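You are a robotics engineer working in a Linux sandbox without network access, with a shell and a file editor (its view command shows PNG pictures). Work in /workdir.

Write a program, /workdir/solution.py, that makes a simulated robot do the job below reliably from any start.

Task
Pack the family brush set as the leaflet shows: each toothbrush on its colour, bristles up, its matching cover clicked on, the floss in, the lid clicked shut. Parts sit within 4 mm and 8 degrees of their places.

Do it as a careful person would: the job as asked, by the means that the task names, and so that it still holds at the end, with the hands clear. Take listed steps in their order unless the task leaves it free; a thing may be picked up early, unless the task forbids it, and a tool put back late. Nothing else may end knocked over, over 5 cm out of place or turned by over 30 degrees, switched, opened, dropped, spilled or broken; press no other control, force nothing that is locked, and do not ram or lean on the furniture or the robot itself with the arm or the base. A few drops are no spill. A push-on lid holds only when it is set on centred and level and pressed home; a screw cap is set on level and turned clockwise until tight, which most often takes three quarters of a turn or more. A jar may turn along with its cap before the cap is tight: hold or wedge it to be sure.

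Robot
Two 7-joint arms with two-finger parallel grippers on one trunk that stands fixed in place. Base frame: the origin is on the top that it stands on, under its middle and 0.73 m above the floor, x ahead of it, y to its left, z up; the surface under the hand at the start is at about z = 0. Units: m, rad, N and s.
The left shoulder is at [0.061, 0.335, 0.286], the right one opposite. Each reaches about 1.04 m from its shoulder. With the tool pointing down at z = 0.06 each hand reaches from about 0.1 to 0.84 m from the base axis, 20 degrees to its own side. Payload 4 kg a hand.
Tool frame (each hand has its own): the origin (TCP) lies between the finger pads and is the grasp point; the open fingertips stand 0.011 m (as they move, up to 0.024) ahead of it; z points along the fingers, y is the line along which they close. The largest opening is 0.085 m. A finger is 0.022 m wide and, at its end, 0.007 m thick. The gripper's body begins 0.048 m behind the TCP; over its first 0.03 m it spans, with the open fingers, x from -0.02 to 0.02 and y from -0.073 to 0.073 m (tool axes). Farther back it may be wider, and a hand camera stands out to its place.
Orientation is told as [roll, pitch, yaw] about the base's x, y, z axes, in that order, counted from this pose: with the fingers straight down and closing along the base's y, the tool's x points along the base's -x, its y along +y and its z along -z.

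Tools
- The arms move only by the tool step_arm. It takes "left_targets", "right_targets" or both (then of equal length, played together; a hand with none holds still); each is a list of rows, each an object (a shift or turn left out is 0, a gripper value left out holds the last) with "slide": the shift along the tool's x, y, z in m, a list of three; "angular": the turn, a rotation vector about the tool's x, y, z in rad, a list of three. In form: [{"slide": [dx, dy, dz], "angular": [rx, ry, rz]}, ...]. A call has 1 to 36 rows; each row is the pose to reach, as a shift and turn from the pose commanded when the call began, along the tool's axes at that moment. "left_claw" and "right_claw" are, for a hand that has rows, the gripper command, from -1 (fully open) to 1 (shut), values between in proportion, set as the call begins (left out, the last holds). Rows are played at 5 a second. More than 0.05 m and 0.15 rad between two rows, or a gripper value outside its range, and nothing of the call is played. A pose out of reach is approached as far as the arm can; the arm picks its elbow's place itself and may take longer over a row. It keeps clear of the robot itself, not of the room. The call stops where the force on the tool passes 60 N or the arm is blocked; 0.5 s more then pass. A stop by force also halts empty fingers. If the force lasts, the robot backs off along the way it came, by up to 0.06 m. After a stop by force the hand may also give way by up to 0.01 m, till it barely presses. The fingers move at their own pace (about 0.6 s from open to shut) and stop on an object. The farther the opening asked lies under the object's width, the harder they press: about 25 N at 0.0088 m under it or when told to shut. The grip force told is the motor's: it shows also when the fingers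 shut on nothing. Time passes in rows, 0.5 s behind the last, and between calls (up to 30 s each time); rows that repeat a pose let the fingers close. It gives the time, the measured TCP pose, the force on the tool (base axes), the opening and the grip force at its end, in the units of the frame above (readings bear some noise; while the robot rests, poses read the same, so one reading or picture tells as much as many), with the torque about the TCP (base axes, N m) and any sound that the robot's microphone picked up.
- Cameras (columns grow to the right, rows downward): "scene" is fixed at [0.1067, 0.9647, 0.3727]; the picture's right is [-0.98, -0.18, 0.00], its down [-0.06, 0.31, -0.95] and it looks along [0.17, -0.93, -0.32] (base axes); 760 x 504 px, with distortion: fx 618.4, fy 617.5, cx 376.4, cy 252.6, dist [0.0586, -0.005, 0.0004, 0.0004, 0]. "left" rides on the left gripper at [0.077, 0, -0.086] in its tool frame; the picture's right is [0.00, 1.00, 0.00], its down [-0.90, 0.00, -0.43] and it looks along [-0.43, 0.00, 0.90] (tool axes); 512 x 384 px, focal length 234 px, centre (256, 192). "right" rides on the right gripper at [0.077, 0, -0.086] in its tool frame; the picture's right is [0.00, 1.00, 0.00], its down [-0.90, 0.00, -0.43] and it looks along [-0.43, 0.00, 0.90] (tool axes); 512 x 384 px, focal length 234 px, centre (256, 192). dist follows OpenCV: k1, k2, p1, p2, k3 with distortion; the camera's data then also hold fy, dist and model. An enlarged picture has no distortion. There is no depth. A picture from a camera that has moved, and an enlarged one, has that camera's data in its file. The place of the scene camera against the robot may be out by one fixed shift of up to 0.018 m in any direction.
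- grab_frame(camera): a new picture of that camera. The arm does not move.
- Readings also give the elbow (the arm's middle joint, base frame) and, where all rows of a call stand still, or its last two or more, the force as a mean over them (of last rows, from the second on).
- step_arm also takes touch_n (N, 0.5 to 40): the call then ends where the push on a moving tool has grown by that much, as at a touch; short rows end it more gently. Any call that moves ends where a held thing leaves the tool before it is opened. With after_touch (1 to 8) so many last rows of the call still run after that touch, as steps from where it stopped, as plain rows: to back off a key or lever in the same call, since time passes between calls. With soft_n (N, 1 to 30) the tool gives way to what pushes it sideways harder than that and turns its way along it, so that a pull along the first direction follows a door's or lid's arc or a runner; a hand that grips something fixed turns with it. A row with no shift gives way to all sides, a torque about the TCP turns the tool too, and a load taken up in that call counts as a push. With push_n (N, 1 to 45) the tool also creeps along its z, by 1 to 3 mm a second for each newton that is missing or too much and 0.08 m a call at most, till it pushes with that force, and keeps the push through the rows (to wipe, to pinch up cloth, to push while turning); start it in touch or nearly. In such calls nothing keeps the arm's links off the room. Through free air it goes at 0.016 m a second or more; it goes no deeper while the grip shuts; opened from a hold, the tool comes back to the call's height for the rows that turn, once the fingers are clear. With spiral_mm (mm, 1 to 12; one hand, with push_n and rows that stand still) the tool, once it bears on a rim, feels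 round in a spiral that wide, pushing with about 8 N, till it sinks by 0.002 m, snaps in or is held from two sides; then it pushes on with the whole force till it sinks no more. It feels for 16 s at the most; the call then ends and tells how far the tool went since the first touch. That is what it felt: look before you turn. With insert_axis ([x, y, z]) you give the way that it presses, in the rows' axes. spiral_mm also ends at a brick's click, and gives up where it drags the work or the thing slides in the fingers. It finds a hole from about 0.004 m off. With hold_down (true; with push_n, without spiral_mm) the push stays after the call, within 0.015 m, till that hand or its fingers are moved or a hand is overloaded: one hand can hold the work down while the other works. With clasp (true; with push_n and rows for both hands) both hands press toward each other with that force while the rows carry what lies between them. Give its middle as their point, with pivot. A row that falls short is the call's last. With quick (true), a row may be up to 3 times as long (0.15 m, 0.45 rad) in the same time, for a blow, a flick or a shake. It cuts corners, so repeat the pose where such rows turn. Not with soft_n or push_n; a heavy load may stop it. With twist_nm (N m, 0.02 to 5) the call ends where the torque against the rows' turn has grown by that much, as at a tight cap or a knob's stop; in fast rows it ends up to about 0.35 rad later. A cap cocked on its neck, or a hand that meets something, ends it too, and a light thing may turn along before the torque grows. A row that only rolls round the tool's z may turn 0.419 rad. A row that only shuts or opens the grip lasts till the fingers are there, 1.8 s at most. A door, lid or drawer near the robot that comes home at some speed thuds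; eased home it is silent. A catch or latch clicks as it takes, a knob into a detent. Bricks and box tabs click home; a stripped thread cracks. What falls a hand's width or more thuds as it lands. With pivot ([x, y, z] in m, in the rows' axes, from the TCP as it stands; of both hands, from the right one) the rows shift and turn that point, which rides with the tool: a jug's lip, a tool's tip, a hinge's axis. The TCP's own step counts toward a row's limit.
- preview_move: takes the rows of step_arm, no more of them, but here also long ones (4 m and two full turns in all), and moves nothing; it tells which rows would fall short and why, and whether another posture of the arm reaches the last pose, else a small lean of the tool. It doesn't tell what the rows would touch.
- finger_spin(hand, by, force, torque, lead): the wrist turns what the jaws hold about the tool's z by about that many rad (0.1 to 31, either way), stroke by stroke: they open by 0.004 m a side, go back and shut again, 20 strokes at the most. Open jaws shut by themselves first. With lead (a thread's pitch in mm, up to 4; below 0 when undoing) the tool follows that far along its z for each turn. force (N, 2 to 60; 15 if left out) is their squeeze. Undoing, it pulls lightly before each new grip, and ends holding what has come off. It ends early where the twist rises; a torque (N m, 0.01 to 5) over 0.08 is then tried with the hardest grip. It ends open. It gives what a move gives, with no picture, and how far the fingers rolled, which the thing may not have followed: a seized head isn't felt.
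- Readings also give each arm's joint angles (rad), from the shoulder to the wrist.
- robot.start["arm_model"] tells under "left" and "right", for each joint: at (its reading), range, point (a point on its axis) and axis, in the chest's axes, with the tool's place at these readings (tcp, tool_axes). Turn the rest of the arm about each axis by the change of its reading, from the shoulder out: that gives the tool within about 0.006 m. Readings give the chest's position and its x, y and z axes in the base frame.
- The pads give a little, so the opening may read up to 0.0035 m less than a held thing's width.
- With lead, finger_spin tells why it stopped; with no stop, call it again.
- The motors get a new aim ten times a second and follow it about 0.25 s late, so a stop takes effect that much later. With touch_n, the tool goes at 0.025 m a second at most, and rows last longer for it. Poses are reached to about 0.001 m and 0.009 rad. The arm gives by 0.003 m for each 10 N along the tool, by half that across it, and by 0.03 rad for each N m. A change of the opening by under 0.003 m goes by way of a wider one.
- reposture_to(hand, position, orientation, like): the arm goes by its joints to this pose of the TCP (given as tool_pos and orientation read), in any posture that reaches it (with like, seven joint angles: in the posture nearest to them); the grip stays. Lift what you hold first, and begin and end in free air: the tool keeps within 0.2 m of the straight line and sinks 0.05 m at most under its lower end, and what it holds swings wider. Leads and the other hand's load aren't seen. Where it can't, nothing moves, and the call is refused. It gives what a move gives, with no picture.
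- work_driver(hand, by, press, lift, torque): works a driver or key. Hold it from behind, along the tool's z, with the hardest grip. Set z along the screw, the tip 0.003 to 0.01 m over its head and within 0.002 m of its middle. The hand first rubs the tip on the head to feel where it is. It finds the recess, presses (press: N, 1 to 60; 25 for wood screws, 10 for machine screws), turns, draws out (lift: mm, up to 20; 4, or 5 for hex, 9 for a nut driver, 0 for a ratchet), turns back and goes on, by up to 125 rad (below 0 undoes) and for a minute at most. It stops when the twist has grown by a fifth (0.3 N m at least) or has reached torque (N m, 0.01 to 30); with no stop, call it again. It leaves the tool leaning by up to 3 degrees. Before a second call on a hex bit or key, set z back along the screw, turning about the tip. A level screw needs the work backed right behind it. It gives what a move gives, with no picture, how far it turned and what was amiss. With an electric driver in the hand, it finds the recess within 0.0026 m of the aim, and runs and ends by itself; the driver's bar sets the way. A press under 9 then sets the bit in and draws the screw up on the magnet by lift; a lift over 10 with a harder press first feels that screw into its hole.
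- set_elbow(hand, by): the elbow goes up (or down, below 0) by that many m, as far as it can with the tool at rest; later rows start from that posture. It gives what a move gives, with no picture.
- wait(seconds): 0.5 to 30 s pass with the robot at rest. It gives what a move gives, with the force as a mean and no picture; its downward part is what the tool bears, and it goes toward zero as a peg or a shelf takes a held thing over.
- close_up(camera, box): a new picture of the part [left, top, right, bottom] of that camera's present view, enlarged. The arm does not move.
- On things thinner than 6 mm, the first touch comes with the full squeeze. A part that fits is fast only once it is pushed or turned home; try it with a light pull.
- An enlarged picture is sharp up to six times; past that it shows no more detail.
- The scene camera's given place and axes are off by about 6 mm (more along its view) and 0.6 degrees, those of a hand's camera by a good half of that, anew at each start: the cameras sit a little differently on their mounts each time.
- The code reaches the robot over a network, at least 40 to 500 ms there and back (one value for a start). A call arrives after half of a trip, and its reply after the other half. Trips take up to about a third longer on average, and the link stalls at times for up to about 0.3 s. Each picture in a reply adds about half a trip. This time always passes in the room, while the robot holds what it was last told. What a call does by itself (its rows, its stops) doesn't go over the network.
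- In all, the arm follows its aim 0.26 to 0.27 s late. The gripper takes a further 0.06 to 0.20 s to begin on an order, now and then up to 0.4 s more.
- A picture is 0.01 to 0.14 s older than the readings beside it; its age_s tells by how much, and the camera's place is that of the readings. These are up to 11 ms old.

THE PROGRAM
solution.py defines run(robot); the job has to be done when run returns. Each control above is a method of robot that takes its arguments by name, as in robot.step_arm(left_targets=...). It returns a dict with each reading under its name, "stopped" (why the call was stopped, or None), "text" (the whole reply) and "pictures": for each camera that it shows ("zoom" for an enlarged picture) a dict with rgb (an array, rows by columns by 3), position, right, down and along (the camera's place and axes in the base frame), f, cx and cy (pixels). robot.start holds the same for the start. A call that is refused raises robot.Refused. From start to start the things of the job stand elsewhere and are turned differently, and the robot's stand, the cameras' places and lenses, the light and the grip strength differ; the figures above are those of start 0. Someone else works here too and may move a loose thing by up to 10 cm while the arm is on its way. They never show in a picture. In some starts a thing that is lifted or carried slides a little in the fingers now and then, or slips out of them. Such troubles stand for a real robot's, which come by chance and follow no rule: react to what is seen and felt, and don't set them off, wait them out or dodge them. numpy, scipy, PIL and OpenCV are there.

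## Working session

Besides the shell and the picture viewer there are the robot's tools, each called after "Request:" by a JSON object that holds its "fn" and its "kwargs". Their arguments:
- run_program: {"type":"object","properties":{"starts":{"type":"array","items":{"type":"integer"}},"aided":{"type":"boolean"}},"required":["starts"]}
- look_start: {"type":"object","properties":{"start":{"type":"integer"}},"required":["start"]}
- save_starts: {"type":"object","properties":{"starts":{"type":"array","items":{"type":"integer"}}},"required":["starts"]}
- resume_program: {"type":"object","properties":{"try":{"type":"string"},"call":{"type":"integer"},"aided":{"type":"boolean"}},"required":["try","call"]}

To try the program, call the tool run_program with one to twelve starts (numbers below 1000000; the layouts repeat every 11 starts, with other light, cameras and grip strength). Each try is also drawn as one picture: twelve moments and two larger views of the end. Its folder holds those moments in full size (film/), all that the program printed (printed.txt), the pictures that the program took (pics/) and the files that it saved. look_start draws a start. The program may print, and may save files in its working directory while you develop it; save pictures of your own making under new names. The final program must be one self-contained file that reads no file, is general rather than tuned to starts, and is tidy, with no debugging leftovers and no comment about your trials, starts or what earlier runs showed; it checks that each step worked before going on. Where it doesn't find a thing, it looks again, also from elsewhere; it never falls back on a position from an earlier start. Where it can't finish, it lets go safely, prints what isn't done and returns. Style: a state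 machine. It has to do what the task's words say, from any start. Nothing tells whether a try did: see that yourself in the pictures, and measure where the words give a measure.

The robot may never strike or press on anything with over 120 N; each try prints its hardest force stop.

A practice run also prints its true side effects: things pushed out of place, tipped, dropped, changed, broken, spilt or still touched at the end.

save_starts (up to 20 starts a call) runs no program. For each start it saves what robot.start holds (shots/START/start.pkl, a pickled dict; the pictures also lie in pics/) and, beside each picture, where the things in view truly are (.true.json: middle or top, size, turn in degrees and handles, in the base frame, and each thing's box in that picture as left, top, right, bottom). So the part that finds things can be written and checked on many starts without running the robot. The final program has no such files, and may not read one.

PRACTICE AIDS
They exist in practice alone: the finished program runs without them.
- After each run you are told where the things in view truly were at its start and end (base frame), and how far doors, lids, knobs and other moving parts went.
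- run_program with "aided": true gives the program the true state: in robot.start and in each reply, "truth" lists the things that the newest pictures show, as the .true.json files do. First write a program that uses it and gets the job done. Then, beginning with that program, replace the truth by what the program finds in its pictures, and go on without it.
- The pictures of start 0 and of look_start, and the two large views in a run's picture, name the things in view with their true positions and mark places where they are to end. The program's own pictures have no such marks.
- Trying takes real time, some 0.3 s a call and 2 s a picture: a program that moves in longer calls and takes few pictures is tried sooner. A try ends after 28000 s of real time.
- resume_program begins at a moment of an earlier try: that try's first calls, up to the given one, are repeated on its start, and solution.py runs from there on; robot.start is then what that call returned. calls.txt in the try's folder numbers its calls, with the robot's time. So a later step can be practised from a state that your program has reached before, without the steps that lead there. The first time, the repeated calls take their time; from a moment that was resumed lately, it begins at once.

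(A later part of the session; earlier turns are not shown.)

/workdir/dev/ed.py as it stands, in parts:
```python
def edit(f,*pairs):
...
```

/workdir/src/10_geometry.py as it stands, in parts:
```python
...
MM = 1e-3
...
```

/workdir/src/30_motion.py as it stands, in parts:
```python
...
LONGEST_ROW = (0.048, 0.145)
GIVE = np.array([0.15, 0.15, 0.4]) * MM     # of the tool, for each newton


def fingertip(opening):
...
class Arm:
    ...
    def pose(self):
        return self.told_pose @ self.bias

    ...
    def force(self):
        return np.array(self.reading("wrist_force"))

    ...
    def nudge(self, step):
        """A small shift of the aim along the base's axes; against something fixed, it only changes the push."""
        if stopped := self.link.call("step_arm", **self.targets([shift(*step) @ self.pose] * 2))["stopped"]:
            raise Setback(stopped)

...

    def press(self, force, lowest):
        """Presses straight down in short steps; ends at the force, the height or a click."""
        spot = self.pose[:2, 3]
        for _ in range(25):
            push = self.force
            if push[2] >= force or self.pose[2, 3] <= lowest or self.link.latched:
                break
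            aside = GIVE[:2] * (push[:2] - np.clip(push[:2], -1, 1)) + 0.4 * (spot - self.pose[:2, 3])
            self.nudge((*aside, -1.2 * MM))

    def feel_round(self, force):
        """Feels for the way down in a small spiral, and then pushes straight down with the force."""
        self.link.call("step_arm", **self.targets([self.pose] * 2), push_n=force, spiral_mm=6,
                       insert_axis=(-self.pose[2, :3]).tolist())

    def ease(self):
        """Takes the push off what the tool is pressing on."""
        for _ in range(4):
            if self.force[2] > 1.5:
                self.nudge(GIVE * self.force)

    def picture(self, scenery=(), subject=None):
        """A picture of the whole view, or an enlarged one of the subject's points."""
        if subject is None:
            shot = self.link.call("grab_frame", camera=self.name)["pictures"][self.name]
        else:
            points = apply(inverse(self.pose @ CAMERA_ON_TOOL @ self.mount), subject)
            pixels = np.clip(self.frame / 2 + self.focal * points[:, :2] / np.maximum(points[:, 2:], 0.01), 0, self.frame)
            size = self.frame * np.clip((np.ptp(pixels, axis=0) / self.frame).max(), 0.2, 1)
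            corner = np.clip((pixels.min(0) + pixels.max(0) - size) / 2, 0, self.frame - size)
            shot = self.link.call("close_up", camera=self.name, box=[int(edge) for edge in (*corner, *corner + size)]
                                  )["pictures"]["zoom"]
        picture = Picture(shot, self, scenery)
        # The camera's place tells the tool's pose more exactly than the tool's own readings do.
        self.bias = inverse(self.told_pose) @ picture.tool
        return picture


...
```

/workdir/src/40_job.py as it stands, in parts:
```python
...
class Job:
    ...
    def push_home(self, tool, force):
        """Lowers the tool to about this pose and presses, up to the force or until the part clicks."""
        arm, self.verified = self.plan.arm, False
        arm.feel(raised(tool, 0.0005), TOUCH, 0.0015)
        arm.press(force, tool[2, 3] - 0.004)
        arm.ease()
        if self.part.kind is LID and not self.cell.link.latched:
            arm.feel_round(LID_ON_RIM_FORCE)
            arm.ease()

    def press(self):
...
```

```bash
cd /workdir; cat src/38_cell.py src/39_plan.py; cat dev/hooks.py; cat /tmp/wind.py /tmp/pops.py; cat dev/inject_drop.py
```

```text
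# ---------------------------------------------------------------------------------- the work cell: going and looking

PARKING, OPEN_AIR = (0.24, 0.69), (0.42, 0.15)
POSTS = ((96, 150), (56, 600))      # widths and heights; higher up, the arms keep clear of the robot by themselves
OPEN_MIDDLE = np.array([0.36, 0.0, 0.0])
GOOD_FIT, FAIR_FIT = 0.7, 0.55     # a fair fit will do where it agrees with what was expected
SEAT_SHIFT, SEAT_DISTANCE, SEAT_ANGLE = 0.0026, 0.0032, np.radians(6)
SWEEPS = ([(0.33, y, np.pi) for y in (0.45, 0.15, -0.15, -0.45)],
          [(0.24, y, np.copysign(2.2, y)) for y in (-0.5, -0.2, 0.0, 0.25, 0.55)])
PART_VIEWS = ((0.045, 0.0), (-0.035, 0.065), (-0.035, -0.065))
CASE_VIEWS = ((-0.1, 0.0), (-0.04, 0.08), (-0.04, -0.08))


class Cell:
    """What is known of the table, and the two arms, of which one is out at a time."""

    def __init__(self, robot):
        self.link = Link(robot)
        self.arms = [Arm(self.link, "left"), Arm(self.link, "right")]
        self.arm = None
        self.case_shape, self.parts, self.leaflet = [], [], None

    def relief(self, without=None):
        solids = [oval(around(0, width), around(0, width), height) + (*foot[:2], 0) for width, height in POSTS
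                  for foot in (np.zeros(3), *(arm.shoulder for arm in self.arms))]
        if self.leaflet is None:
            return Relief(solids, np.float32(LEAFLET_HEIGHT))
        fixed = FIXTURES + [piece.points for piece in self.case_shape]
        solids += [apply(self.arm.case, points) for points in fixed]
        solids += [apply(part.pose, points) for part in self.parts if part.pose is not None and part is not without
                   for points in part.kind.solids]
        return Relief(solids, self.leaflet)

    def scenery(self, without=None):
        pieces = [] if without is self else [piece.at(self.arm.case) for piece in CASE_FLOOR + self.case_shape]
        return pieces + [piece.at(part.pose) for part in self.parts if part.pose is not None and part is not without
                         for piece in part.shape]

    def unwind(self, arm):
        """Lifts the hand clear and parks the arm by way of its joints, in two stages if need be."""
        here, parked, between = arm.pose, arm.idle_pose(*PARKING), arm.idle_pose(*OPEN_AIR)
        ways_up = [arm.way([raised(here, max(SAFE_HEIGHT - here[2, 3], 0))]), arm.way([raised(here, 0.015), between])]
        with contextlib.suppress(Setback):
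            arm.follow(next(filter(arm.reaches, ways_up), ways_up[0]))
        try:
            arm.reposture(parked)
        except Setback:
            arm.reposture(between)
            arm.reposture(parked)

    def park(self, arm):
        try:
            self.travel(arm, arm.idle_pose(*PARKING), WIDE_OPEN)
        except Setback:
            self.unwind(arm)

    def use(self, arm):
        for other in self.arms:
            if other is not arm and self.arm in (other, None):
                self.park(other)
        self.arm = arm

    def routes(self, arm, goal, height):
        """Stations on the way to the goal at this height: straight there, or over the open middle of the table."""
        here = arm.pose
        start, end = (raised(pose, max(height - pose[2, 3], 0)) for pose in (here, goal))
        hub = (0.3, (here[1, 3] + goal[1, 3]) / 2, height)
        return [start, end, goal], [start, placed(here, hub), placed(goal, hub), end, goal]

    def can_reach(self, arm, first, *further):
        """Makes this arm the one that is out, and tells whether its own preview finds a way through the poses."""
        self.use(arm)
        return any(arm.reaches(arm.way([*route, *further])) for route in self.routes(arm, first, 0.16))

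    def travel(self, arm, goal, opening=None, load=None):
        """Goes to the goal by the lowest free way; the load is the held part's points in the tool's frame."""
        if arm.askew:
            self.link.call("set_elbow", hand=arm.name, by=0.2)
        if arm.askew and load is None:
            with contextlib.suppress(Setback):
                self.unwind(arm)
        relief, here = self.relief(), arm.pose
        widest = max(arm.opening, opening or 0)
        lowest = max(min(here[2, 3], goal[2, 3]), 0.085 if load is None else 0)
        for height in np.arange(lowest, 0.4, 0.015):
            for route in self.routes(arm, goal, height):
                rows = arm.way(route, 0.04 if load is None else 0.025)
                between = [row for row in rows if not any(np.allclose(row[:2], pose[:2]) for pose in (here, goal))]
                if all(relief.passes(row, widest, load) for row in between) and arm.reaches(rows):
                    return arm.follow(rows, opening)
        arm.dead_ends.append(goal)
        raise Setback(f"the {arm.name} arm has no free way")

    def sweep(self, number):
        """Wide pictures of the whole table."""
        pictures = []
        for x, y, yaw in SWEEPS[number % len(SWEEPS)]:
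            self.use(self.arms[y <= 0])
            self.travel(self.arm, tool_pose((x, y, SAFE_HEIGHT), yaw, 0.15), WIDE_OPEN)
            pictures.append(self.arm.picture())
        return pictures

    def viewpoints(self, target, height, offsets, arms, yaws):
        """The arm and the poses, all turned alike, that put a camera above the target by these offsets."""
        relief = self.relief()
        for aside in (0.0, 0.05, 0.1):
            above, options = target + aside * unit(OPEN_MIDDLE - target * (1, 1, 0)), []
            for arm, yaw, pitch in itertools.product(arms, yaws, (0.17, 0.0, 0.35)):
                ahead = height * np.tan(pitch - 0.17)
                tools = [tool_pose(above + apply(turn(yaw * Z), (x + ahead, y, height)), yaw, pitch)
                         @ shift(*-CAMERA_ON_TOOL[:3, 3]) for x, y in offsets]
                cost = (max(map(arm.strain, tools)) + 0.2 * abs(arm.twist(tools[0]) - arm.twist(arm.pose))
                        + 2 * abs(pitch - 0.17) + 1.5 * (arm is not self.arm)
                        + 10 * max((target - above) @ tools[0][:3, 0], 0))
                if np.isfinite(cost) and not any(map(arm.shuns, tools)):
                    options.append((cost, arm, tools))
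            for _, arm, tools in sorted(options, key=lambda option: option[0]):
                tools.sort(key=lambda tool: gap(arm.pose, tool)[0])
                if all(relief.passes(raised(tool, -0.01), WIDE_OPEN) for tool in tools) and self.can_reach(arm, *tools):
                    return arm, tools
        return None, []

    def views(self, target, height, offsets, subject=None, without=None, arms=None, yaws=None):
        """Takes a picture from each viewpoint in turn."""
        yaws = np.radians(np.arange(0, 360, 20)) if yaws is None else yaws
        arm, tools = self.viewpoints(target, height, offsets, arms or self.arms, yaws)
        for tool in tools:
            self.travel(arm, tool, WIDE_OPEN)
            yield arm.picture(self.scenery(without), subject)

    def calibrate(self, arm):
        """Finds how the arm's camera sits on its mount, and the case as that camera sees it."""
        patches = corners((-50, 85), (-105, 62), (FLOOR,))
        middle, subject = apply(arm.case, patches.mean(0)), apply(arm.case, patches)
        facing = np.pi + arm.bearing(tool_pose(middle, 0))
        pictures = []
        for swivel, height, offsets in ((-1.9, 0.25, [(0, 0.11), (0, -0.11)]), (0, 0.19, [(0, 0)]),
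                                        (1.9, 0.22, [(0, 0.1), (0, -0.1)])):
            yaws = facing + swivel + np.array([-0.3, 0, 0.3])
            pictures += self.views(middle, height, offsets, subject, self, [arm], yaws)
        for pitch in (-0.25, 0.6):
            tool = tool_pose(middle, facing + 1.2, pitch) @ inverse(CAMERA_ON_TOOL @ shift(0, 0.06, 0.24))
            if np.isfinite(arm.strain(tool)) and self.relief().passes(tool, WIDE_OPEN) and arm.reaches(arm.way([tool])):
                self.travel(arm, tool)
                pictures.append(arm.picture(self.scenery(self), subject))
        if len(pictures) < 3:
            raise Setback(f"the {arm.name} camera has too few views of the case")
        mount, case, share = calibrate(pictures, self.case_shape, arm.case)
        if share < 0.8:
            raise Setback(f"the {arm.name} camera's pictures of the case do not agree")
        arm.mount, arm.case = mount, case
        arm.gains = white_balance(pictures, case)

    def candidates(self, part, pictures):
        """Spots at which wide pictures may show the part, the likeliest first; the leaflet's print counts for little."""
        kind, relief, board, found = part.kind, self.relief(), BOARD[:, :2], []
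        leaflet = cv2.dilate(self.leaflet, np.ones((31, 31), np.uint8))
        for picture in pictures:
            picture.allow_for(self.scenery(part))
            foot = np.r_[picture.camera[:2, 3], kind.height]
            for score, pose in matches([picture], part.tint, kind.patch, kind.leans[0], foot, 0.4):
                spot, on_board = pose[:3, 3], apply(inverse(self.arm.case), pose[:3, 3])[:2]
                astray = np.linalg.norm(on_board - np.clip(on_board, board.min(0), board.max(0)))
                doubt = astray + 0.5 * np.linalg.norm(spot - foot) + 0.25 * (leaflet[relief.cells(spot)] > 0.01)
                if astray < 0.19 and relief.clearance(spot[None]) > -0.04:
                    found.append((doubt - score, spot))
        return [spot for _, spot in sorted(found, key=lambda pair: pair[0])]

    def is_sunken(self, points):
        """Whether the points reach into the table or the board, as those of a solid thing cannot."""
        local = apply(inverse(self.arm.case), points)
        on_board = (np.abs(local - BOARD.mean(0)) < np.ptp(BOARD, axis=0) / 2 - 0.005)[:, :2].all(1)
        return (local[:, 2] - on_board * BOARD_TOP * MM).min() < -0.004

    def examine(self, part, spot, guesses=(), may_move_on=True):
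        """The part's pose from three close views of the spot, or None; seen at their edge, it is examined anew."""
        spot, length = np.r_[spot[:2], part.kind.height], np.ptp(part.kind.patch[:, 0])
        reach = 0.6 * length + 0.025
        subject = spot + oval(around(0, 2 * reach / MM), around(0, 2 * reach / MM), 0)
        pictures = list(self.views(spot, 0.15 + 0.6 * length, PART_VIEWS, subject, part))
        # In its own seat, a part may not stand out from the case's colours.
        seats = [seat for seat in [self.seat(part, self.arm)] if np.linalg.norm(seat[:3, 3] - spot) < reach]
        found = part.locate(pictures, spot, reach, [*guesses, *seats]) if pictures else None
        if found and may_move_on and found.share > 0.45 and np.linalg.norm(found.pose[:2, 3] - spot[:2]) > 0.032:
            return self.examine(part, found.pose[:3, 3], may_move_on=False)
        if found is None or self.is_sunken(apply(found.pose, part.outline)) or not part.fills(pictures, found.pose):
            return None
        expected = any(is_near(found.pose, guess, SEAT_DISTANCE, SEAT_ANGLE) for guess in guesses)
        return found.pose if found.share > (FAIR_FIT if expected else GOOD_FIT) else None

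    def seat(self, part, arm):
        """Where the part belongs; for a cover, that goes by where its brush lies."""
        if part.brush and part.brush.packed:
            height = (arm.case @ part.brush.seat)[2, 3]
            return levelled(placed(part.brush.pose, (*part.brush.pose[:2, 3], height))) @ COVER_ON_BRUSH
        return arm.case @ part.seat

    def offset(self, part):
        """The part's pose in the frame of its seat."""
        return min((inverse(seat) @ part.pose for seat in part.ways_round(self.seat(part, self.arm))),
                   key=lambda offset: abs(heading(offset)))

    def is_over_seat(self, part):
        """Whether the part lies in its place as seen from above, and so does a cover that is on it."""
        offset, marks = self.offset(part), np.outer((0, part.kind.top[0] * MM), X)
        shifts = np.linalg.norm((apply(offset, marks) - marks)[:, :2], axis=1)
        return shifts.max() < SEAT_SHIFT and abs(heading(offset)) < SEAT_ANGLE

    def note(self, part, pose):
        """Notes where the part has been seen, and whether that counts as packed."""
        part.pose = pose
        part.packed = (self.is_over_seat(part) and is_near(np.eye(4), self.offset(part), SEAT_DISTANCE, SEAT_ANGLE)
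                       and part.clicked == part.kind.clicks)

    def needs_only_a_push(self, part):
        return part.clicked or self.is_over_seat(part) and tilt(self.offset(part)) < 0.8 and not part.pressed

    def parts_near(self, spot, distance):
        """The parts that are known to lie close to the spot, the nearest first."""
        gaps = {part: np.linalg.norm((apply(part.pose, part.kind.points) - spot)[:, :2], axis=1).min()
                for part in self.parts if part.pose is not None}
        return sorted((part for part in gaps if gaps[part] < distance), key=gaps.get)

    @property
    def lid(self):
        return self.parts[-1]

    @property
    def is_covered(self):
        """Whether the lid is known to lie on the case, wholly or in part."""
        return self.lid.pose is not None and (
            np.abs(apply(inverse(self.arm.case) @ self.lid.pose, LID.points)[:, :2]) < (0.08, 0.097)).all(1).any()

    def join_covers(self):
        for cover in [part for part in self.parts if part.brush and part.clicked]:
            cover.brush.put_on(cover)
            self.parts.remove(cover)


# ---------------------------------------------------------------------------------------------------- planning

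HOVER, RELEASE = 0.04, 0.004
MOST_LEAN, MOST_REFUSALS = np.radians(70), 60
SLANTS = np.radians((0, 15, -15, 28, -28))
STAGES = ([0.0], [np.pi / 2, -np.pi / 2], [np.pi])
MEETING_POINT = (0.38, 0.0, 0.26)


@dataclass
class Plan:
    """Which arm takes a part with which grip and opening, in which pose it takes it, and in which it lets it go."""
    cost: float
    arm: Arm
    grip: Grip
    opening: float
    source: np.ndarray = None
    target: np.ndarray = None
    seats: bool = False
    onward: "Plan" = None   # of the other hand, if that takes the part over at the target


def cheapest_first(plans):
    return sorted((plan for plan in plans if plan and np.isfinite(plan.cost)), key=lambda plan: plan.cost)


class Planner:
    """Finds ways to bring a part to its seat: directly, by way of the other hand, or by setting it down in between."""

    def __init__(self, cell, part):
        self.cell, self.part, self.relief = cell, part, cell.relief(part)
        self.refused = []   # arms, each with the tool's pose at the start of a move and perhaps at its end
        self.rests, self.way_on = map(functools.lru_cache(maxsize=None), (self.find_rests, self.find_way_on))

    def best_move(self, may_seat, set_aside):
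        """A way to move the part as it lies; or, for one that lies aslant, as it will lie once the pads have shut."""
        poses = [self.part.pose, squared(self.part.pose)]
< truncated lines 277-338 >
...], -1, 1)), [tool @ shift(z=-back) for back in (0, HOVER / 2, HOVER)]
            for spare, cost in ((0.016, 0.0), (0.01, 0.3), (0.005, 1.0)) if lean < MOST_LEAN else ():
                if all(self.relief.fits(step, grip.width, grip.width + spare) for step in way_in):
                    for arm in (arm for arm in self.cell.arms if not self.is_refused(arm, tool)):
                        effort = max(map(arm.strain, way_in[::2])) + 0.3 * (arm is not self.cell.arm)
                        total = grip.cost + cost + lean ** 2 + effort + 0.7 * self.part.times_tried(arm, tool)
                        plans.append(Plan(total, arm, grip, grip.width + spare, pose))
                    break
        return cheapest_first(plans)

    def ending(self, grasp, target, cost=0.0, seats=False):
        """The grasp as a plan that ends with the part in the target pose, if the hand has room there."""
        tool = target @ grasp.grip.tool
        lean = np.arccos(np.clip(-tool[2, 2], -1, 1))
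        for drop in (0.0,) if seats else (0.0, 0.003):
            if lean < MOST_LEAN and self.relief.fits(raised(tool, drop), grasp.grip.width, grasp.grip.width + RELEASE / 2):
                cost += grasp.cost + lean ** 2 + 200 * drop + grasp.arm.strain(tool)
                return replace(grasp, cost=cost, target=raised(target, drop), seats=seats)
        return None

    def direct(self, pose):
        yield from cheapest_first(self.ending(grasp, seat, seats=True) for grasp in self.grasps(pose, self.part.kind.grips)
                                  for seat in self.part.ways_round(self.cell.seat(self.part, grasp.arm)))

    def resting(self, pose):
        """The pose, moved up or down until the part stands on the board."""
        board = self.cell.arm.case[2, 3] + BOARD_TOP * MM
        return raised(pose, board - apply(pose, self.part.kind.solids[0])[:, 2].min())

    def find_rests(self, stage):
        """Poses on free spots of the board, those nearest to the open middle of the table first."""
        kind, case, rests = self.part.kind, self.cell.arm.case, []
        box = kind.solids[0]
        footprint = lattice(*zip(box.min(0) - 0.015, box.max(0) + 0.015), 0.007)
        spots = apply(case, lattice((-0.065, 0.135), (-0.36, 0.36), (0, 0), 0.04))
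        for spot in sorted(spots, key=lambda spot: np.linalg.norm((spot - OPEN_MIDDLE) * (2, 1, 0))):
            for yaw, roll in itertools.product(np.radians(np.arange(0, 360, 30)), STAGES[stage]):
                pose = self.resting(shift(*spot) @ turn(yaw * Z) @ turn(roll * X))
                heights = self.relief.height[self.relief.cells(apply(pose, footprint))]
                if np.abs(heights - case[2, 3] - BOARD_TOP * MM).max() < MM:
                    rests.append(pose)
            if len(rests) >= 72 * len(STAGES[stage]):
                break
        return rests

    def set_downs(self, grasps, rest):
        """Plans that leave the part at rest there; one that can be turned over may be let go aslant and settles."""
        for grasp, slant in itertools.product(grasps, SLANTS if self.part.kind.turning else (0.0,)):
            target = self.resting(rest @ turn(slant * grasp.grip.tool[:3, 1])) if slant else rest
            yield self.ending(grasp, target, 4 * slant ** 2 + 0.5 * abs(slant))

    def find_way_on(self, stage, number):
        rest = self.rests(stage)[number]
        return next(self.detours(rest, stage - 1) if stage else self.direct(rest), None)

    def detours(self, pose, stage):
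        """Plans that set the part down in one of the stage's poses of rest from which there is a way on."""
        grasps, options = self.grasps(pose, [*self.part.kind.grips, *self.part.kind.turning]), []
        for number, rest in enumerate(self.rests(stage)):
            upward = [grasp for grasp in grasps if (rest @ grasp.grip.tool)[2, 2] < -np.cos(MOST_LEAN + SLANTS.max())]
            options += [(plan, number) for plan in cheapest_first(self.set_downs(upward[:30], rest))[:1]]
        options.sort(key=lambda option: option[0].cost)
        for first in range(0, len(options), 8):
            rated = [(plan, self.way_on(stage, number)) for plan, number in options[first:first + 8]]
            yield from cheapest_first(replace(plan, cost=plan.cost + then.cost) for plan, then in rated if then)




# ---- development hooks
import pickle, time, traceback, sys
np.set_printoptions(linewidth=200,suppress=True,precision=1)
import builtins; _out=open('debug.txt','w')
def dbg(*a): builtins.print(*a,file=_out,flush=True)
def print(*a): dbg('!!',*a); builtins.print(*a)
LOG=[]; PICS=[]; T0=time.time()
def pp(P): return f"{P[:3,3]*1e3} yaw {np.degrees(heading(P)):.1f} tilt {np.degrees(tilt(P)):.1f}"
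def pd(A,B):
    D=inverse(A)@B; return f"{D[:3,3]*1e3} rot {np.degrees(rotation_vector(D))}"
_call=Link.ask; NCALL=[0]; LINK=[None]; TRUTH={}; VERB=[False]
def call(self,control,**a):
    LINK[0]=self; NCALL[0]+=1
    try: r=_call(self,control,**a)
    except Setback as e: dbg('      REFUSED',e); raise
    if control=='preview_move' and 'fall short' in r['text']: dbg('      preview',NCALL[0],list(a),r['text'][r['text'].find('('):][:120].replace('\n',' '))
    for t in r.get('truth') or []: TRUTH[t['name']]=t
    if VERB[0] and control=='step_arm':
        n='left' if 'left_targets' in a else 'right'
        dbg('      step',NCALL[0],np.array(r[n+'_tool_pos'])*1e3,'F',np.array(r[n+'_wrist_force']),'w',round(r[n+'_grip_width']*1e3,1),(r['stopped'] or '')[:30],r.get('heard') or '')
    elif r.get('heard'): dbg('      heard',r['heard'],'t',r.get('clock'))
    return r
Link.ask=call
_pl=Arm.play
def play(self,rows,opening=None,**o):
    a=self.pose
    try: return _pl(self,rows,opening,**o)
    except Setback as e:
        dbg('      SHORT',e,'from',pp(a),'to',pp(rows[-1]),'at',pp(self.pose),len(rows),'rows q',np.round(self.reading('joint angles'),2).tolist()); raise
Arm.play=play
def verbose(cls,name):
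    f=getattr(cls,name)
    def g(self,*a,**k):
        old=VERB[0]; VERB[0]=True
        if name=='feel': dbg('      step',name,(a[0]@inverse(self.bias))[:3,3]*1e3)
        if name=='steer': dbg('      step',name,(a[0]-self.pose[:3,3]+self.told_pose[:3,3])*1e3)
        try: return f(self,*a,**k)
        finally: VERB[0]=old
    setattr(cls,name,g)
for _n in ('feel','press','ease','set_fingers','steer','feel_round'): verbose(Arm,_n)
_pi=Picture.__init__
def pinit(self,shot,arm,scenery=()):
    self.no=len(PICS)
    PICS.append(dict(arm=arm.name,opening=arm.opening,mount=arm.mount,gains=arm.gains,scenery=[(p.points,p.tint) for p in scenery],truth=arm.link.reply.get('truth')))
    _pi(self,shot,arm,scenery)
Picture.__init__=pinit
def truth(name):
    name=name.replace('covered ',''); t=TRUTH.get({'floss':'floss dispenser','lid':'brush case lid'}.get(name,name.replace('brush','toothbrush').replace('cover','head cover')))
    return f"TRUE {np.array(t['centre'])*1e3} yaw {t['yaw']} tilt {t['tilt']}" if t else ''
def owner(shape): return next((p.name for p in JOB[0].cell.parts if p.shape is shape),'case')
_bf=best_fit
def best_fit(pictures,shape,guesses,spread=FREE,flips=()):
    f=_bf(pictures,shape,guesses,spread,flips); n=owner(shape); who=sys._getframe(1).f_code.co_name.replace('locate','examine')
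    part=next(p for p in JOB[0].cell.parts if p.name==n)
    rel=min((w for w in part.ways_round(JOB[0].cell.arm.case@part.seat)),key=lambda w:gap(w,f.pose)[1])
    where=('seat'+pd(rel,f.pose)) if gap(rel,f.pose)[0]<.015 else pp(f.pose)
    if who!='verify' or part is JOB[0].part or part is JOB[0].part.brush or f.share<.75 or gap(rel,f.pose)[0]>.002 or not np.isclose(f.pose[2,2],1): dbg(f'   {who} {n} pics {[p.no for p in pictures]} {where} share {f.share:.2f}/{f.sought}',truth(n))
    LOG.append(dict(what=who,pics=[p.no for p in pictures],name=n,guesses=guesses,pose=f.pose,share=f.share))
    return f
_fit=fit
def fit(pictures,shape,guess,spread=FREE,reaches=WIDE_SEARCH+NARROW_SEARCH,axes=None):
    f=_fit(pictures,shape,guess,spread,reaches,axes); fr=sys._getframe(1); who=fr.f_code.co_name
    if who=='<genexpr>': who=fr.f_back.f_code.co_name
    if who in('pick','look_in_hand','look_at_brush','verify','recheck'):
        n=owner(shape); ref=pictures[0].tool@JOB[0].held if who=='look_in_hand' else guess
        if who!='look_in_hand' and (n!='case' or f.share<.8): dbg(f'   {who} {n} pics {[p.no for p in pictures]} {pd(ref,f.pose)} share {f.share:.2f}/{f.sought}',truth(n)+f' bias {pictures[0].arm.bias[:3,3]*1e3}' if who=='pick' else '')
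        LOG.append(dict(what=who,pics=[p.no for p in pictures],name=n,guesses=[guess],axes=axes,spread=spread,pose=f.pose,share=f.share))
    return f
_cal=calibrate
def calibrate(pictures,shape,case):
    m,c,s=_cal(pictures,shape,case); dbg('  calibrated',pictures[0].arm.name,len(pictures),m[:3,3]*1e3,rotation_vector(m)*1e3,pp(c),round(s,3)); return m,c,s
JOB=[None]
def staged(name):
    f=getattr(Job,name)
    def g(self):
        JOB[0]=self
        if name not in('choose','devise'): dbg(name.upper(),self.part.name if self.part else '',f"call {NCALL[0]} t {self.cell.link.reply['clock']:.0f}")
        return f(self)
    setattr(Job,name,g)
for _s in State:
    if hasattr(Job,_s.name.lower()): staged(_s.name.lower())
_mp=Planner.first_feasible
def make_plan(self,plans):
    t=time.time(); n=NCALL[0]; plan=_mp(self,plans)
    if plan is None: dbg('   no plan',NCALL[0]-n,'calls'); return None
    g=plan.grip.tool
    dbg('   plan',plan.arm.name,f'cost {plan.cost:.1f} grip',g[:3,3]*1e3,'z',np.round(g[:3,2],2).tolist(),'x',np.round(g[:3,0],2).tolist(),f'w {plan.grip.width*1e3:.0f} open {plan.opening*1e3:.0f}','SEAT' if plan.seats else 'to '+pp(plan.target)+(f' ONWARD {plan.onward.grip.tool[:3,3]*1e3} z {np.round(plan.onward.grip.tool[:3,2],2).tolist()}' if plan.onward else ''),f'({NCALL[0]-n} calls)'); return plan
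Planner.first_feasible=make_plan
_lh=Job.look_in_hand
def look_in_hand(self):
    a=self.held
    try: _lh(self)
    finally: dbg('   in hand: chosen',pd(a,self.held),[f"{l['share']:.2f}" for l in LOG[-4:]],'slid',pd(self.plan.arm.pose@a,max(LOG[-3:],key=lambda l:l['share'])['pose']),'pic',len(PICS)-1,'est',pp(self.plan.arm.pose@self.held),truth(self.part.name))
Job.look_in_hand=look_in_hand
_uw=Cell.unwind
def unwind(self,arm):
    q=arm.reading('joint angles'); t=self.link.reply['clock']; _uw(self,arm); dbg('   unwind',arm.name,q,arm.reading('joint angles'),round(self.link.reply['clock']-t))
Cell.unwind=unwind
def save(cell):
    pickle.dump(dict(log=LOG,pics=PICS,mounts={a.name:a.mount for a in cell.arms},gains={a.name:a.gains for a in cell.arms},cases={a.name:a.case for a in cell.arms},
      leaflet=None if cell.leaflet is None else cell.leaflet[::4,::4]),open('log.pkl','wb'))
    dbg('calls',NCALL[0],'pics',len(PICS),'clock',cell.link.reply['clock'],'real',round(time.time()-T0))
def run(robot):
    job=Job(robot)
    try: job.run()
    except Exception: dbg(traceback.format_exc()); raise
    finally: save(job.cell)
import glob,re,numpy as np,collections
np.set_printoptions(precision=2,suppress=True,linewidth=200)
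G=np.array([.15,.15,.4]); R=collections.defaultdict(list)
for f in sorted(glob.glob('/workdir/runs/03[2356]_start*/debug.txt')):
    for blk in re.split(r'\n(?=[A-Z_]{4,} )',open(f).read()):
        head=blk.split('\n')[0]
        if not head.startswith(('SEAT','PRESS')) or '!!' in blk or 'step feel' not in blk: continue
        kind=head.split()[0]+' '+next(k for k in('covered','cover','brush','floss','lid') if k in head)
        body=blk.split('step feel')[1].split('step steer')[0]
        S=[(np.array(p.split(),float),np.array(F.split(),float),float(w),rest) for p,F,w,rest in re.findall(r'step \d+ \[(.*?)\] F \[(.*?)\] w ([\d.]+)(.*)',body)]
        S=[s for s in S if abs(s[2]-S[0][2])<2]
        lim=6 if kind.split()[1] in('brush','floss') else 20
        end=next((i for i,s in enumerate(S) if s[1][2]>=lim or 'snap' in s[3] or 'click' in s[3]),None)
        if end is None or end==len(S)-1: continue
        spot=S[0][0][:2]; wp=sum((0.4*(spot-s[0][:2]) for s in S[:end]),np.zeros(2)); wf=sum((G[:2]*(s[1][:2]-np.clip(s[1][:2],-1,1)) for s in S[:end]),np.zeros(2))
        R[kind].append((*wp,*wf,*(S[end][0][:2]-spot),*(S[-1][0][:2]-spot),S[-1][0][2]-S[end][0][2],S[end][1][2],S[end+1][1][2],S[end+1][0][2]-S[end][0][2],'pop' in blk))
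for k,A in R.items():
    A=np.array(A); rms=lambda B: np.sqrt((B**2).sum(1).mean()).round(2)
    w=(A[:,:2]+A[:,2:4]); sl=(w*A[:,6:8]).sum()/(w*w).sum()
    print(k,len(A),'wound pos',rms(A[:,:2]),'force',rms(A[:,2:4]),'| at peak',rms(A[:,4:6]),'after ease',rms(A[:,6:8]),'slope',sl.round(2),'resid',rms(A[:,6:8]-sl*w),'| rise',np.percentile(A[:,8],[10,50,90,100]),'F peak',A[:,9].mean().round(1),'F after 1st ease',np.percentile(A[:,10],[10,50,90]),'pops',A[:,-1].sum())
A=np.array(R['SEAT cover']); print(A[A[:,-1]>0])
import re,glob,sys
import numpy as np
for f in sorted(glob.glob('/workdir/runs/0*/debug.txt')):
    run=int(f.split('/')[3][:3])
    if run<int(sys.argv[1]): continue
    txt=open(f).read()
    for m in re.finditer(r'^(SEAT|PRESS) (\w+ cover|lid) call.*?(?=^[A-Z])',txt,re.S|re.M):
        b=m.group(0)
        if 'snap' not in b and 'pop' not in b: continue
        hand=re.search(r'est \[.*?\] yaw (\S+) tilt (\S+)',b)
        out=[];seen=False;p0=None
        for l in b.split('\n'):
            if 'steer' in l: out.append('|steer')
            s=re.match(r'\s+step \d+ \[(.*?)\] F \[(.*?)\] w (\S+)(.*)',l)
            if not s: continue
            p=np.array(s[1].split(),float);F=np.array(s[2].split(),float)
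            if 'snap' in s[4] and not seen: seen=True;p0=p;w0=float(s[3])
            if seen: out.append(f"{'|open ' if float(s[3])>w0+2 else ''}{p[2]-p0[2]:+.1f}:{F[2]:.0f}/{np.hypot(*F[:2]):.0f}"+(' POP' if 'pop' in s[4] else '')+(' SNAP' if 'snap' in s[4] else ''))
        print(f.split('/')[3],m[1][0],m[2][:6].ljust(6),hand[2] if hand else '-',' '.join(out))

# ---- practice drops of our own making
RNG=np.random.default_rng(); DROPPED=[]; _fo=Arm.follow; CARRY=[False]; TIMES=1; LATE=0
_ca=Job.carry
def carry(self,pose):
    CARRY[0]=DROPPED.count(self.part.name)<TIMES and any(o in self.part.name for o in DROP) and RNG.random()<CHANCE
    try: _ca(self,pose)
    finally: CARRY[0]=False
Job.carry=carry
def follow(self,rows,opening=None):
    if CARRY[0] and len(rows)>3:
        CARRY[0]=False; DROPPED.append(JOB[0].part.name); k=RNG.integers(1,len(rows))
        over=[i for i,r in enumerate(rows) if i and (np.abs(apply(inverse(self.case)@r@JOB[0].held,np.zeros(3))[:2])<(.1,.115)).all()]
        if over and RNG.random()<LATE: k=RNG.choice(over)
        _fo(self,rows[:k]); dbg('   INJECTED DROP at row',k,'of',len(rows),pp(self.pose@JOB[0].held)); self.play(self.way(rows[k:k+3],.025),min(self.opening+.02,.085))
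        self.set_fingers(0.0)
        raise Setback('the held thing left the tool (injected)')
    return _fo(self,rows,opening)
Arm.follow=follow
```

```bash
cd /workdir; python3 /tmp/wind.py; python3 /tmp/pops.py 35 | cut -c1-200 | head -70
```

```text
SEAT brush 138 wound pos 0.55 force 0.24 | at peak 0.5 after ease 0.78 slope 0.02 resid 0.78 | rise [0.   0.2  0.93 2.3 ] F peak 7.9 F after 1st ease [-0.4   0.8   2.83] pops 0.0
SEAT cover 129 wound pos 0.74 force 0.08 | at peak 0.56 after ease 0.93 slope 0.71 resid 0.75 | rise [0.1 0.4 1.1 1.8] F peak 9.9 F after 1st ease [0.3 1.6 3.9] pops 10.0
SEAT floss 32 wound pos 0.44 force 0.19 | at peak 0.51 after ease 0.66 slope -0.25 resid 0.65 | rise [0.11 0.3  1.   2.2 ] F peak 7.6 F after 1st ease [0.01 0.95 3.3 ] pops 0.0
SEAT lid 32 wound pos 0.88 force 0.43 | at peak 0.46 after ease 0.98 slope 0.53 resid 0.77 | rise [0.   0.1  0.29 1.2 ] F peak 14.9 F after 1st ease [-2.39  0.3   4.27] pops 0.0
PRESS covered 22 wound pos 2.37 force 0.2 | at peak 1.16 after ease 2.13 slope 0.79 resid 0.84 | rise [0.7  0.9  1.66 1.9 ] F peak 21.1 F after 1st ease [0.34 3.8  7.77] pops 0.0
PRESS cover 5 wound pos 0.99 force 0.05 | at peak 0.89 after ease 0.99 slope 0.44 resid 0.89 | rise [0.36 0.6  1.8  2.  ] F peak 10.6 F after 1st ease [1.1  3.1  4.86] pops 0.0
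[[-0.12  0.2   0.    0.    0.4  -0.2   0.5   1.3   0.2  11.8   1.2   0.2   1.  ]
 [-0.32  0.56  0.    0.13  0.2  -0.6  -0.7   2.    1.5  10.2   3.1   0.2   1.  ]
 [-0.44  1.32 -0.06  0.    0.3  -0.9  -0.5   1.2   0.6   8.5   4.8   0.3   1.  ]
 [-0.52  0.88 -0.02  0.12  0.6  -0.2   0.5   0.9   0.3  12.3   0.6   0.3   1.  ]
 [-0.72  0.36  0.06 -0.05  0.5  -0.2  -1.    1.    1.8  11.1   1.8   0.4   1.  ]
 [-1.48  0.48  0.    0.    0.9  -0.3  -0.1   0.5   0.5  10.4   3.1   0.3   1.  ]
 [-0.36  0.4   0.03 -0.05  0.1   0.1  -1.2   0.4   1.5  13.6   1.5   1.5   1.  ]
 [-0.12  0.28  0.    0.03  0.2  -0.8   0.1  -0.1   0.4   6.9   2.6   0.2   1.  ]
 [-0.08 -0.08  0.    0.12 -0.3   0.6  -1.    0.7   0.8   8.6  -0.4   0.8   1.  ]
 [-0.2  -0.28 -0.05  0.    0.6   0.8  -0.7   0.1   1.6  10.6   1.2   1.6   1.  ]]
035_start52 S orange 0.4 +0.0:10/1 SNAP +0.2:1/1 |steer |open -0.9:0/1
035_start52 S green  0.3 +0.0:12/1 SNAP +0.1:1/1 |steer |open +0.0:-0/0
035_start52 S pink c 0.3 +0.0:10/2 SNAP -0.1:1/1 |steer |open -0.1:0/1
035_start52 S blue c 0.2 +0.0:9/1 SNAP +0.4:2/1 +0.4:0/1 |steer |open +0.3:1/0
035_start52 S lid    0.1 +0.0:14/1 SNAP -0.1:-0/1 |open -0.1:0/1
035_start53 S orange 0.1 +0.0:9/1 SNAP +0.3:1/1 |steer |open +0.2:0/1
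035_start53 S green  0.2 +0.0:8/0 SNAP +0.2:0/0 |steer |open +0.1:-1/1
035_start53 S pink c 0.2 +0.0:9/0 SNAP +0.5:0/1 |steer |open +0.5:-0/1
035_start53 S blue c 0.3 +0.0:11/1 SNAP +0.2:3/1 +1.1:-0/0 |steer |open +1.1:-0/1
035_start53 S lid    0.1 +0.0:16/3 SNAP +0.0:4/1 -0.1:3/2 -0.2:-1/2 |open +0.2:-0/1
035_start54 S orange 0.2 +0.0:9/1 SNAP +0.1:0/0 |steer +0.1:1/0 |open +0.1:0/1
035_start54 S green  0.6 +0.0:10/1 SNAP +0.2:1/1 |steer |open +0.2:-1/0
035_start54 S pink c 0.1 +0.0:10/0 SNAP +0.3:1/1 |steer |open +0.3:-1/0
035_start54 S blue c 0.3 +0.0:10/1 SNAP +0.3:3/2 +0.5:0/2 |steer +1.5:4/1 POP |open +0.2:-0/1
035_start54 P blue c - +0.0:12/2 SNAP +0.6:1/2
035_start54 S lid    0.2 +0.0:16/4 SNAP +0.0:5/1 +0.0:0/3 |open -0.5:-0/0
035_start55 S orange 0.4 +0.0:8/2 SNAP +0.1:3/1 +0.7:0/1 |steer |open +0.7:-0/1
035_start55 S green  0.3 +0.0:8/1 SNAP +1.1:1/1 |steer |open +0.9:-0/1
035_start56 S orange 0.3 +0.0:11/1 SNAP +0.5:1/1 |steer |open +0.5:0/1
035_start56 S green  0.3 +0.0:12/2 SNAP +0.4:3/1 +0.5:0/2 |steer |open +0.5:0/1
035_start56 S pink c 0.1 +0.0:10/1 SNAP +0.3:3/1 +0.2:1/1 |steer |open +0.1:-0/1
035_start56 S blue c 0.1 +0.0:10/1 SNAP +0.2:4/1 +0.4:0/1 |steer |open +0.3:0/0
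035_start56 S lid    0.1 +0.0:14/4 SNAP +0.0:4/1 +0.0:2/1 +0.2:-3/1 |open +1.2:0/1
035_start57 S orange 0.1 +0.0:9/1 SNAP +0.7:0/1 |steer +0.6:-0/0 |open +0.6:-0/1
035_start57 S green  0.3 +0.0:11/1 SNAP -0.1:2/1 -0.1:0/1 |steer |open +0.0:0/0
035_start57 S pink c 0.3 +0.0:16/2 SNAP +0.4:2/4 +0.4:1/2 |steer +0.2:1/1 |open +0.0:-0/0
035_start57 S blue c 0.3 +0.0:14/1 SNAP +1.5:2/1 POP |open +0.5:-0/1
035_start57 P blue c - +0.0:10/0 SNAP +0.4:3/0 +1.5:0/0
035_start57 S lid    0.2 +0.0:15/2 SNAP +0.2:-3/1 |open +1.0:0/1
035_start58 S orange 0.1 +0.0:10/1 SNAP +0.1:5/1 +0.0:-0/1 |steer |open -0.1:-0/0
035_start58 S green  0.1 +0.0:10/1 SNAP +0.3:0/0 |steer +0.3:0/1 |open +0.3:0/1
035_start58 S pink c 0.0 +0.0:13/3 SNAP +0.0:0/1 |steer +0.1:0/1 |open +0.1:-0/0
035_start58 S blue c 0.2 +0.0:10/1 SNAP +0.3:1/1 |steer +0.2:1/1 |open +0.2:-0/0
035_start58 S lid    3.0 +0.0:11/0 SNAP +0.2:-2/1 |open +0.3:0/1
035_start60 S orange 0.3 +0.0:9/2 SNAP +0.2:3/0 +1.5:-0/1 |steer |open +1.5:0/1
035_start60 S green  0.1 +0.0:10/2 SNAP +0.3:1/1 |steer +0.3:1/1 |open +0.3:-1/1
035_start60 S pink c 0.4 +0.0:10/2 SNAP +0.4:2/1 +0.4:1/0 |steer +0.5:1/1 |open +0.4:-1/1
035_start60 S blue c 0.1 +0.0:10/1 SNAP +0.3:3/1 +0.4:0/1 |steer |open +0.3:0/0
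035_start60 S lid    0.3 +0.0:18/4 SNAP +0.0:4/1 +0.0:1/3 |open -0.7:0/1
035_start62 S orange 0.2 +0.0:8/1 SNAP +0.1:2/0 +0.1:1/0 |steer +0.3:0/1 |open +0.3:0/1
035_start62 S green  0.5 +0.0:9/1 SNAP +0.3:0/1 |steer |open +0.3:-0/1
035_start62 S pink c 0.4 +0.0:11/1 SNAP +0.3:2/0 |steer |open +0.3:-1/0
035_start62 S blue c 0.1 +0.0:12/1 SNAP +0.2:1/0 |steer |open -0.1:0/1
035_start62 S lid    0.3 +0.0:13/2 SNAP +0.1:1/1 |open +0.0:0/1
035_start73 S orange 0.5 +0.0:8/1 SNAP +0.3:1/1 |steer |open +0.2:-1/1
035_start73 S green  0.3 +0.0:10/1 SNAP +0.4:2/1 +1.3:-0/1 |steer |open +1.3:0/1
035_start73 S pink c 0.3 +0.0:10/2 SNAP +0.3:0/2 |steer |open +0.2:-1/1
035_start73 S blue c 0.1 +0.0:10/2 SNAP +0.2:0/1 |steer +0.3:0/1 |open +0.2:-0/1
035_start73 S lid    0.3 +0.0:16/2 SNAP +0.2:-1/4 |open +1.3:-0/0
035_start84 S orange 0.2 +0.0:7/1 SNAP +0.2:3/2 +0.4:1/1 |steer +0.1:-0/1 POP |open +0.0:1/1 SNAP
035_start84 S green  0.2 +0.0:8/1 SNAP +0.1:4/1 +1.1:0/1 |steer |open +1.1:-0/0
035_start84 S pink c 0.2 +0.0:11/1 SNAP +0.2:1/0 |steer +0.3:0/1 |open +0.4:1/0
035_start84 S blue c 0.5 +0.0:12/1 SNAP +0.2:1/1 |steer +0.3:1/1 |open +0.3:-0/1
035_start84 S lid    0.4 +0.0:14/2 SNAP +0.0:2/1 +0.0:3/1 +0.0:-2/0 |open +0.1:-0/0
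036_start55 S orange 0.1 +0.0:8/1 SNAP +0.2:2/2 +1.1:-0/1 |steer |open +1.1:-1/1
036_start55 S green  0.5 +0.0:11/1 SNAP -0.1:1/1 |steer |open -0.1:0/1
036_start55 S pink c 2.3 +0.0:8/1 SNAP +0.2:1/1 |steer |open +0.1:1/1
036_start55 S blue c 0.1 +0.0:10/0 SNAP +0.4:1/0 |steer |open +0.4:1/1
036_start55 S lid    1.0 +0.0:14/1 SNAP +0.2:0/4 |open +0.1:-0/1
036_start57 S orange 0.3 +0.0:9/1 SNAP +0.2:3/0 +0.4:1/1 |steer |open +0.3:0/1
036_start57 S green  0.4 +0.0:10/1 SNAP +1.0:-0/1 |steer |open +1.0:0/1
036_start57 S pink c 0.1 +0.0:9/1 SNAP +0.8:-0/0 |steer +1.4:1/0 POP |open +1.0:0/1 SNAP
036_start57 S blue c 0.1 +0.0:9/0 SNAP +0.5:1/1 |steer |open +0.4:0/0
036_start57 S lid    0.2 +0.0:16/3 SNAP +0.2:-1/1 |open +0.9:-0/1
036_start59 S orange 0.3 +0.0:10/2 SNAP +0.2:1/1 |steer |open -0.7:-1/1
036_start59 S green  0.3 +0.0:11/2 SNAP +0.7:3/1 +0.9:0/3 |steer |open +0.9:-0/0
036_start59 S pink c 0.4 +0.0:11/1 SNAP +1.6:1/1 POP |open +1.2:1/0 SNAP
036_start59 S blue c 0.4 +0.0:10/1 SNAP +0.2:2/1 +0.3:-0/2 |steer |open +0.2:-1/1
036_start59 S lid    0.3 +0.0:16/2 SNAP +0.1:0/1 |open +0.1:-1/0
```

```bash
cd /workdir; rm -rf keep/src_e; cp -r src keep/src_e; cat > /tmp/e.py <<'EOF'
from ed import edit
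edit('src/30_motion.py',
(('    def press(self, force, lowest):','    def feel_round(self, force):'),
'''    def press(self, force, lowest):
        """Presses straight down in short steps, up to the force, the height or a click, and eases off again."""
        spot, steered = self.pose[:2, 3], np.zeros(2)
        for _ in range(25):
            push = self.force
            if push[2] >= force or self.pose[2, 3] <= lowest or self.link.latched:
                break
            # The arm sags sideways under the push, and springs back as the push is taken off.
            aside = GIVE[:2] * (push[:2] - np.clip(push[:2], -1, 1)) + 0.4 * (spot - self.pose[:2, 3])
            self.nudge((*aside, -1.2 * MM))
            steered += aside
        self.ease(-0.7 * steered * (force > 10))

'''),
(('    def ease(self):','    def picture(self'),
'''    def ease(self, aside=(0.0, 0.0)):
        """Takes nearly all the push off what the tool is pressing on; a little is left, so that nothing is lifted."""
        for first in (1, 0, 0, 0):
            if self.force[2] > 2 * RESTING_FORCE:
                self.nudge(GIVE * (self.force - RESTING_FORCE * Z) + first * np.r_[aside, 0])

'''),
('GIVE = np.array([0.15, 0.15, 0.4]) * MM     # of the tool, for each newton\n','GIVE = np.array([0.15, 0.15, 0.4]) * MM     # of the tool, for each newton\nRESTING_FORCE = 2.0\n'))
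edit('src/40_job.py',
('''        arm.press(force, tool[2, 3] - 0.004)
        arm.ease()
''','''        arm.press(force, tool[2, 3] - 0.004)
'''))
EOF
cat dev/ed.py; ./py /tmp/e.py; sed -n '/def press(self, force/,/def picture/p' src/30_motion.py; ./build
```

```text
def edit(f,*pairs):
    f='/workdir/'+f; s=open(f).read()
    for a,b in pairs:
        if isinstance(a,tuple):
            i=s.index(a[0]); j=s.index(a[1],i) if a[1] else len(s); s=s[:i]+b+s[j:]
        else:
            assert a in s,(f,a); s=s.replace(a,b)
    open(f,'w').write(s)
    def press(self, force, lowest):
        """Presses straight down in short steps, up to the force, the height or a click, and eases off again."""
        spot, steered = self.pose[:2, 3], np.zeros(2)
        for _ in range(25):
            push = self.force
            if push[2] >= force or self.pose[2, 3] <= lowest or self.link.latched:
                break
            # The arm sags sideways under the push, and springs back as the push is taken off.
            aside = GIVE[:2] * (push[:2] - np.clip(push[:2], -1, 1)) + 0.4 * (spot - self.pose[:2, 3])
            self.nudge((*aside, -1.2 * MM))
            steered += aside
        self.ease(-0.7 * steered * (force > 10))

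    def feel_round(self, force):
        """Feels for the way down in a small spiral, and then pushes straight down with the force."""
        self.link.call("step_arm", **self.targets([self.pose] * 2), push_n=force, spiral_mm=6,
                       insert_axis=(-self.pose[2, :3]).tolist())

    def ease(self, aside=(0.0, 0.0)):
        """Takes nearly all the push off what the tool is pressing on; a little is left, so that nothing is lifted."""
        for first in (1, 0, 0, 0):
            if self.force[2] > 2 * RESTING_FORCE:
                self.nudge(GIVE * (self.force - RESTING_FORCE * Z) + first * np.r_[aside, 0])

    def picture(self, scenery=(), subject=None):
```

```bash
cd /workdir; sed -i 's/self.ease(-0.7 \* steered \* (force > 10))/self.ease(-0.7 * steered)/' src/30_motion.py; ./build; grep -n "ease(" solution.py
```

```text
846:        self.ease(-0.7 * steered)
853:    def ease(self, aside=(0.0, 0.0)):
1697:            arm.ease()
1759:            arm.ease()
1812:                    arm.ease()
```

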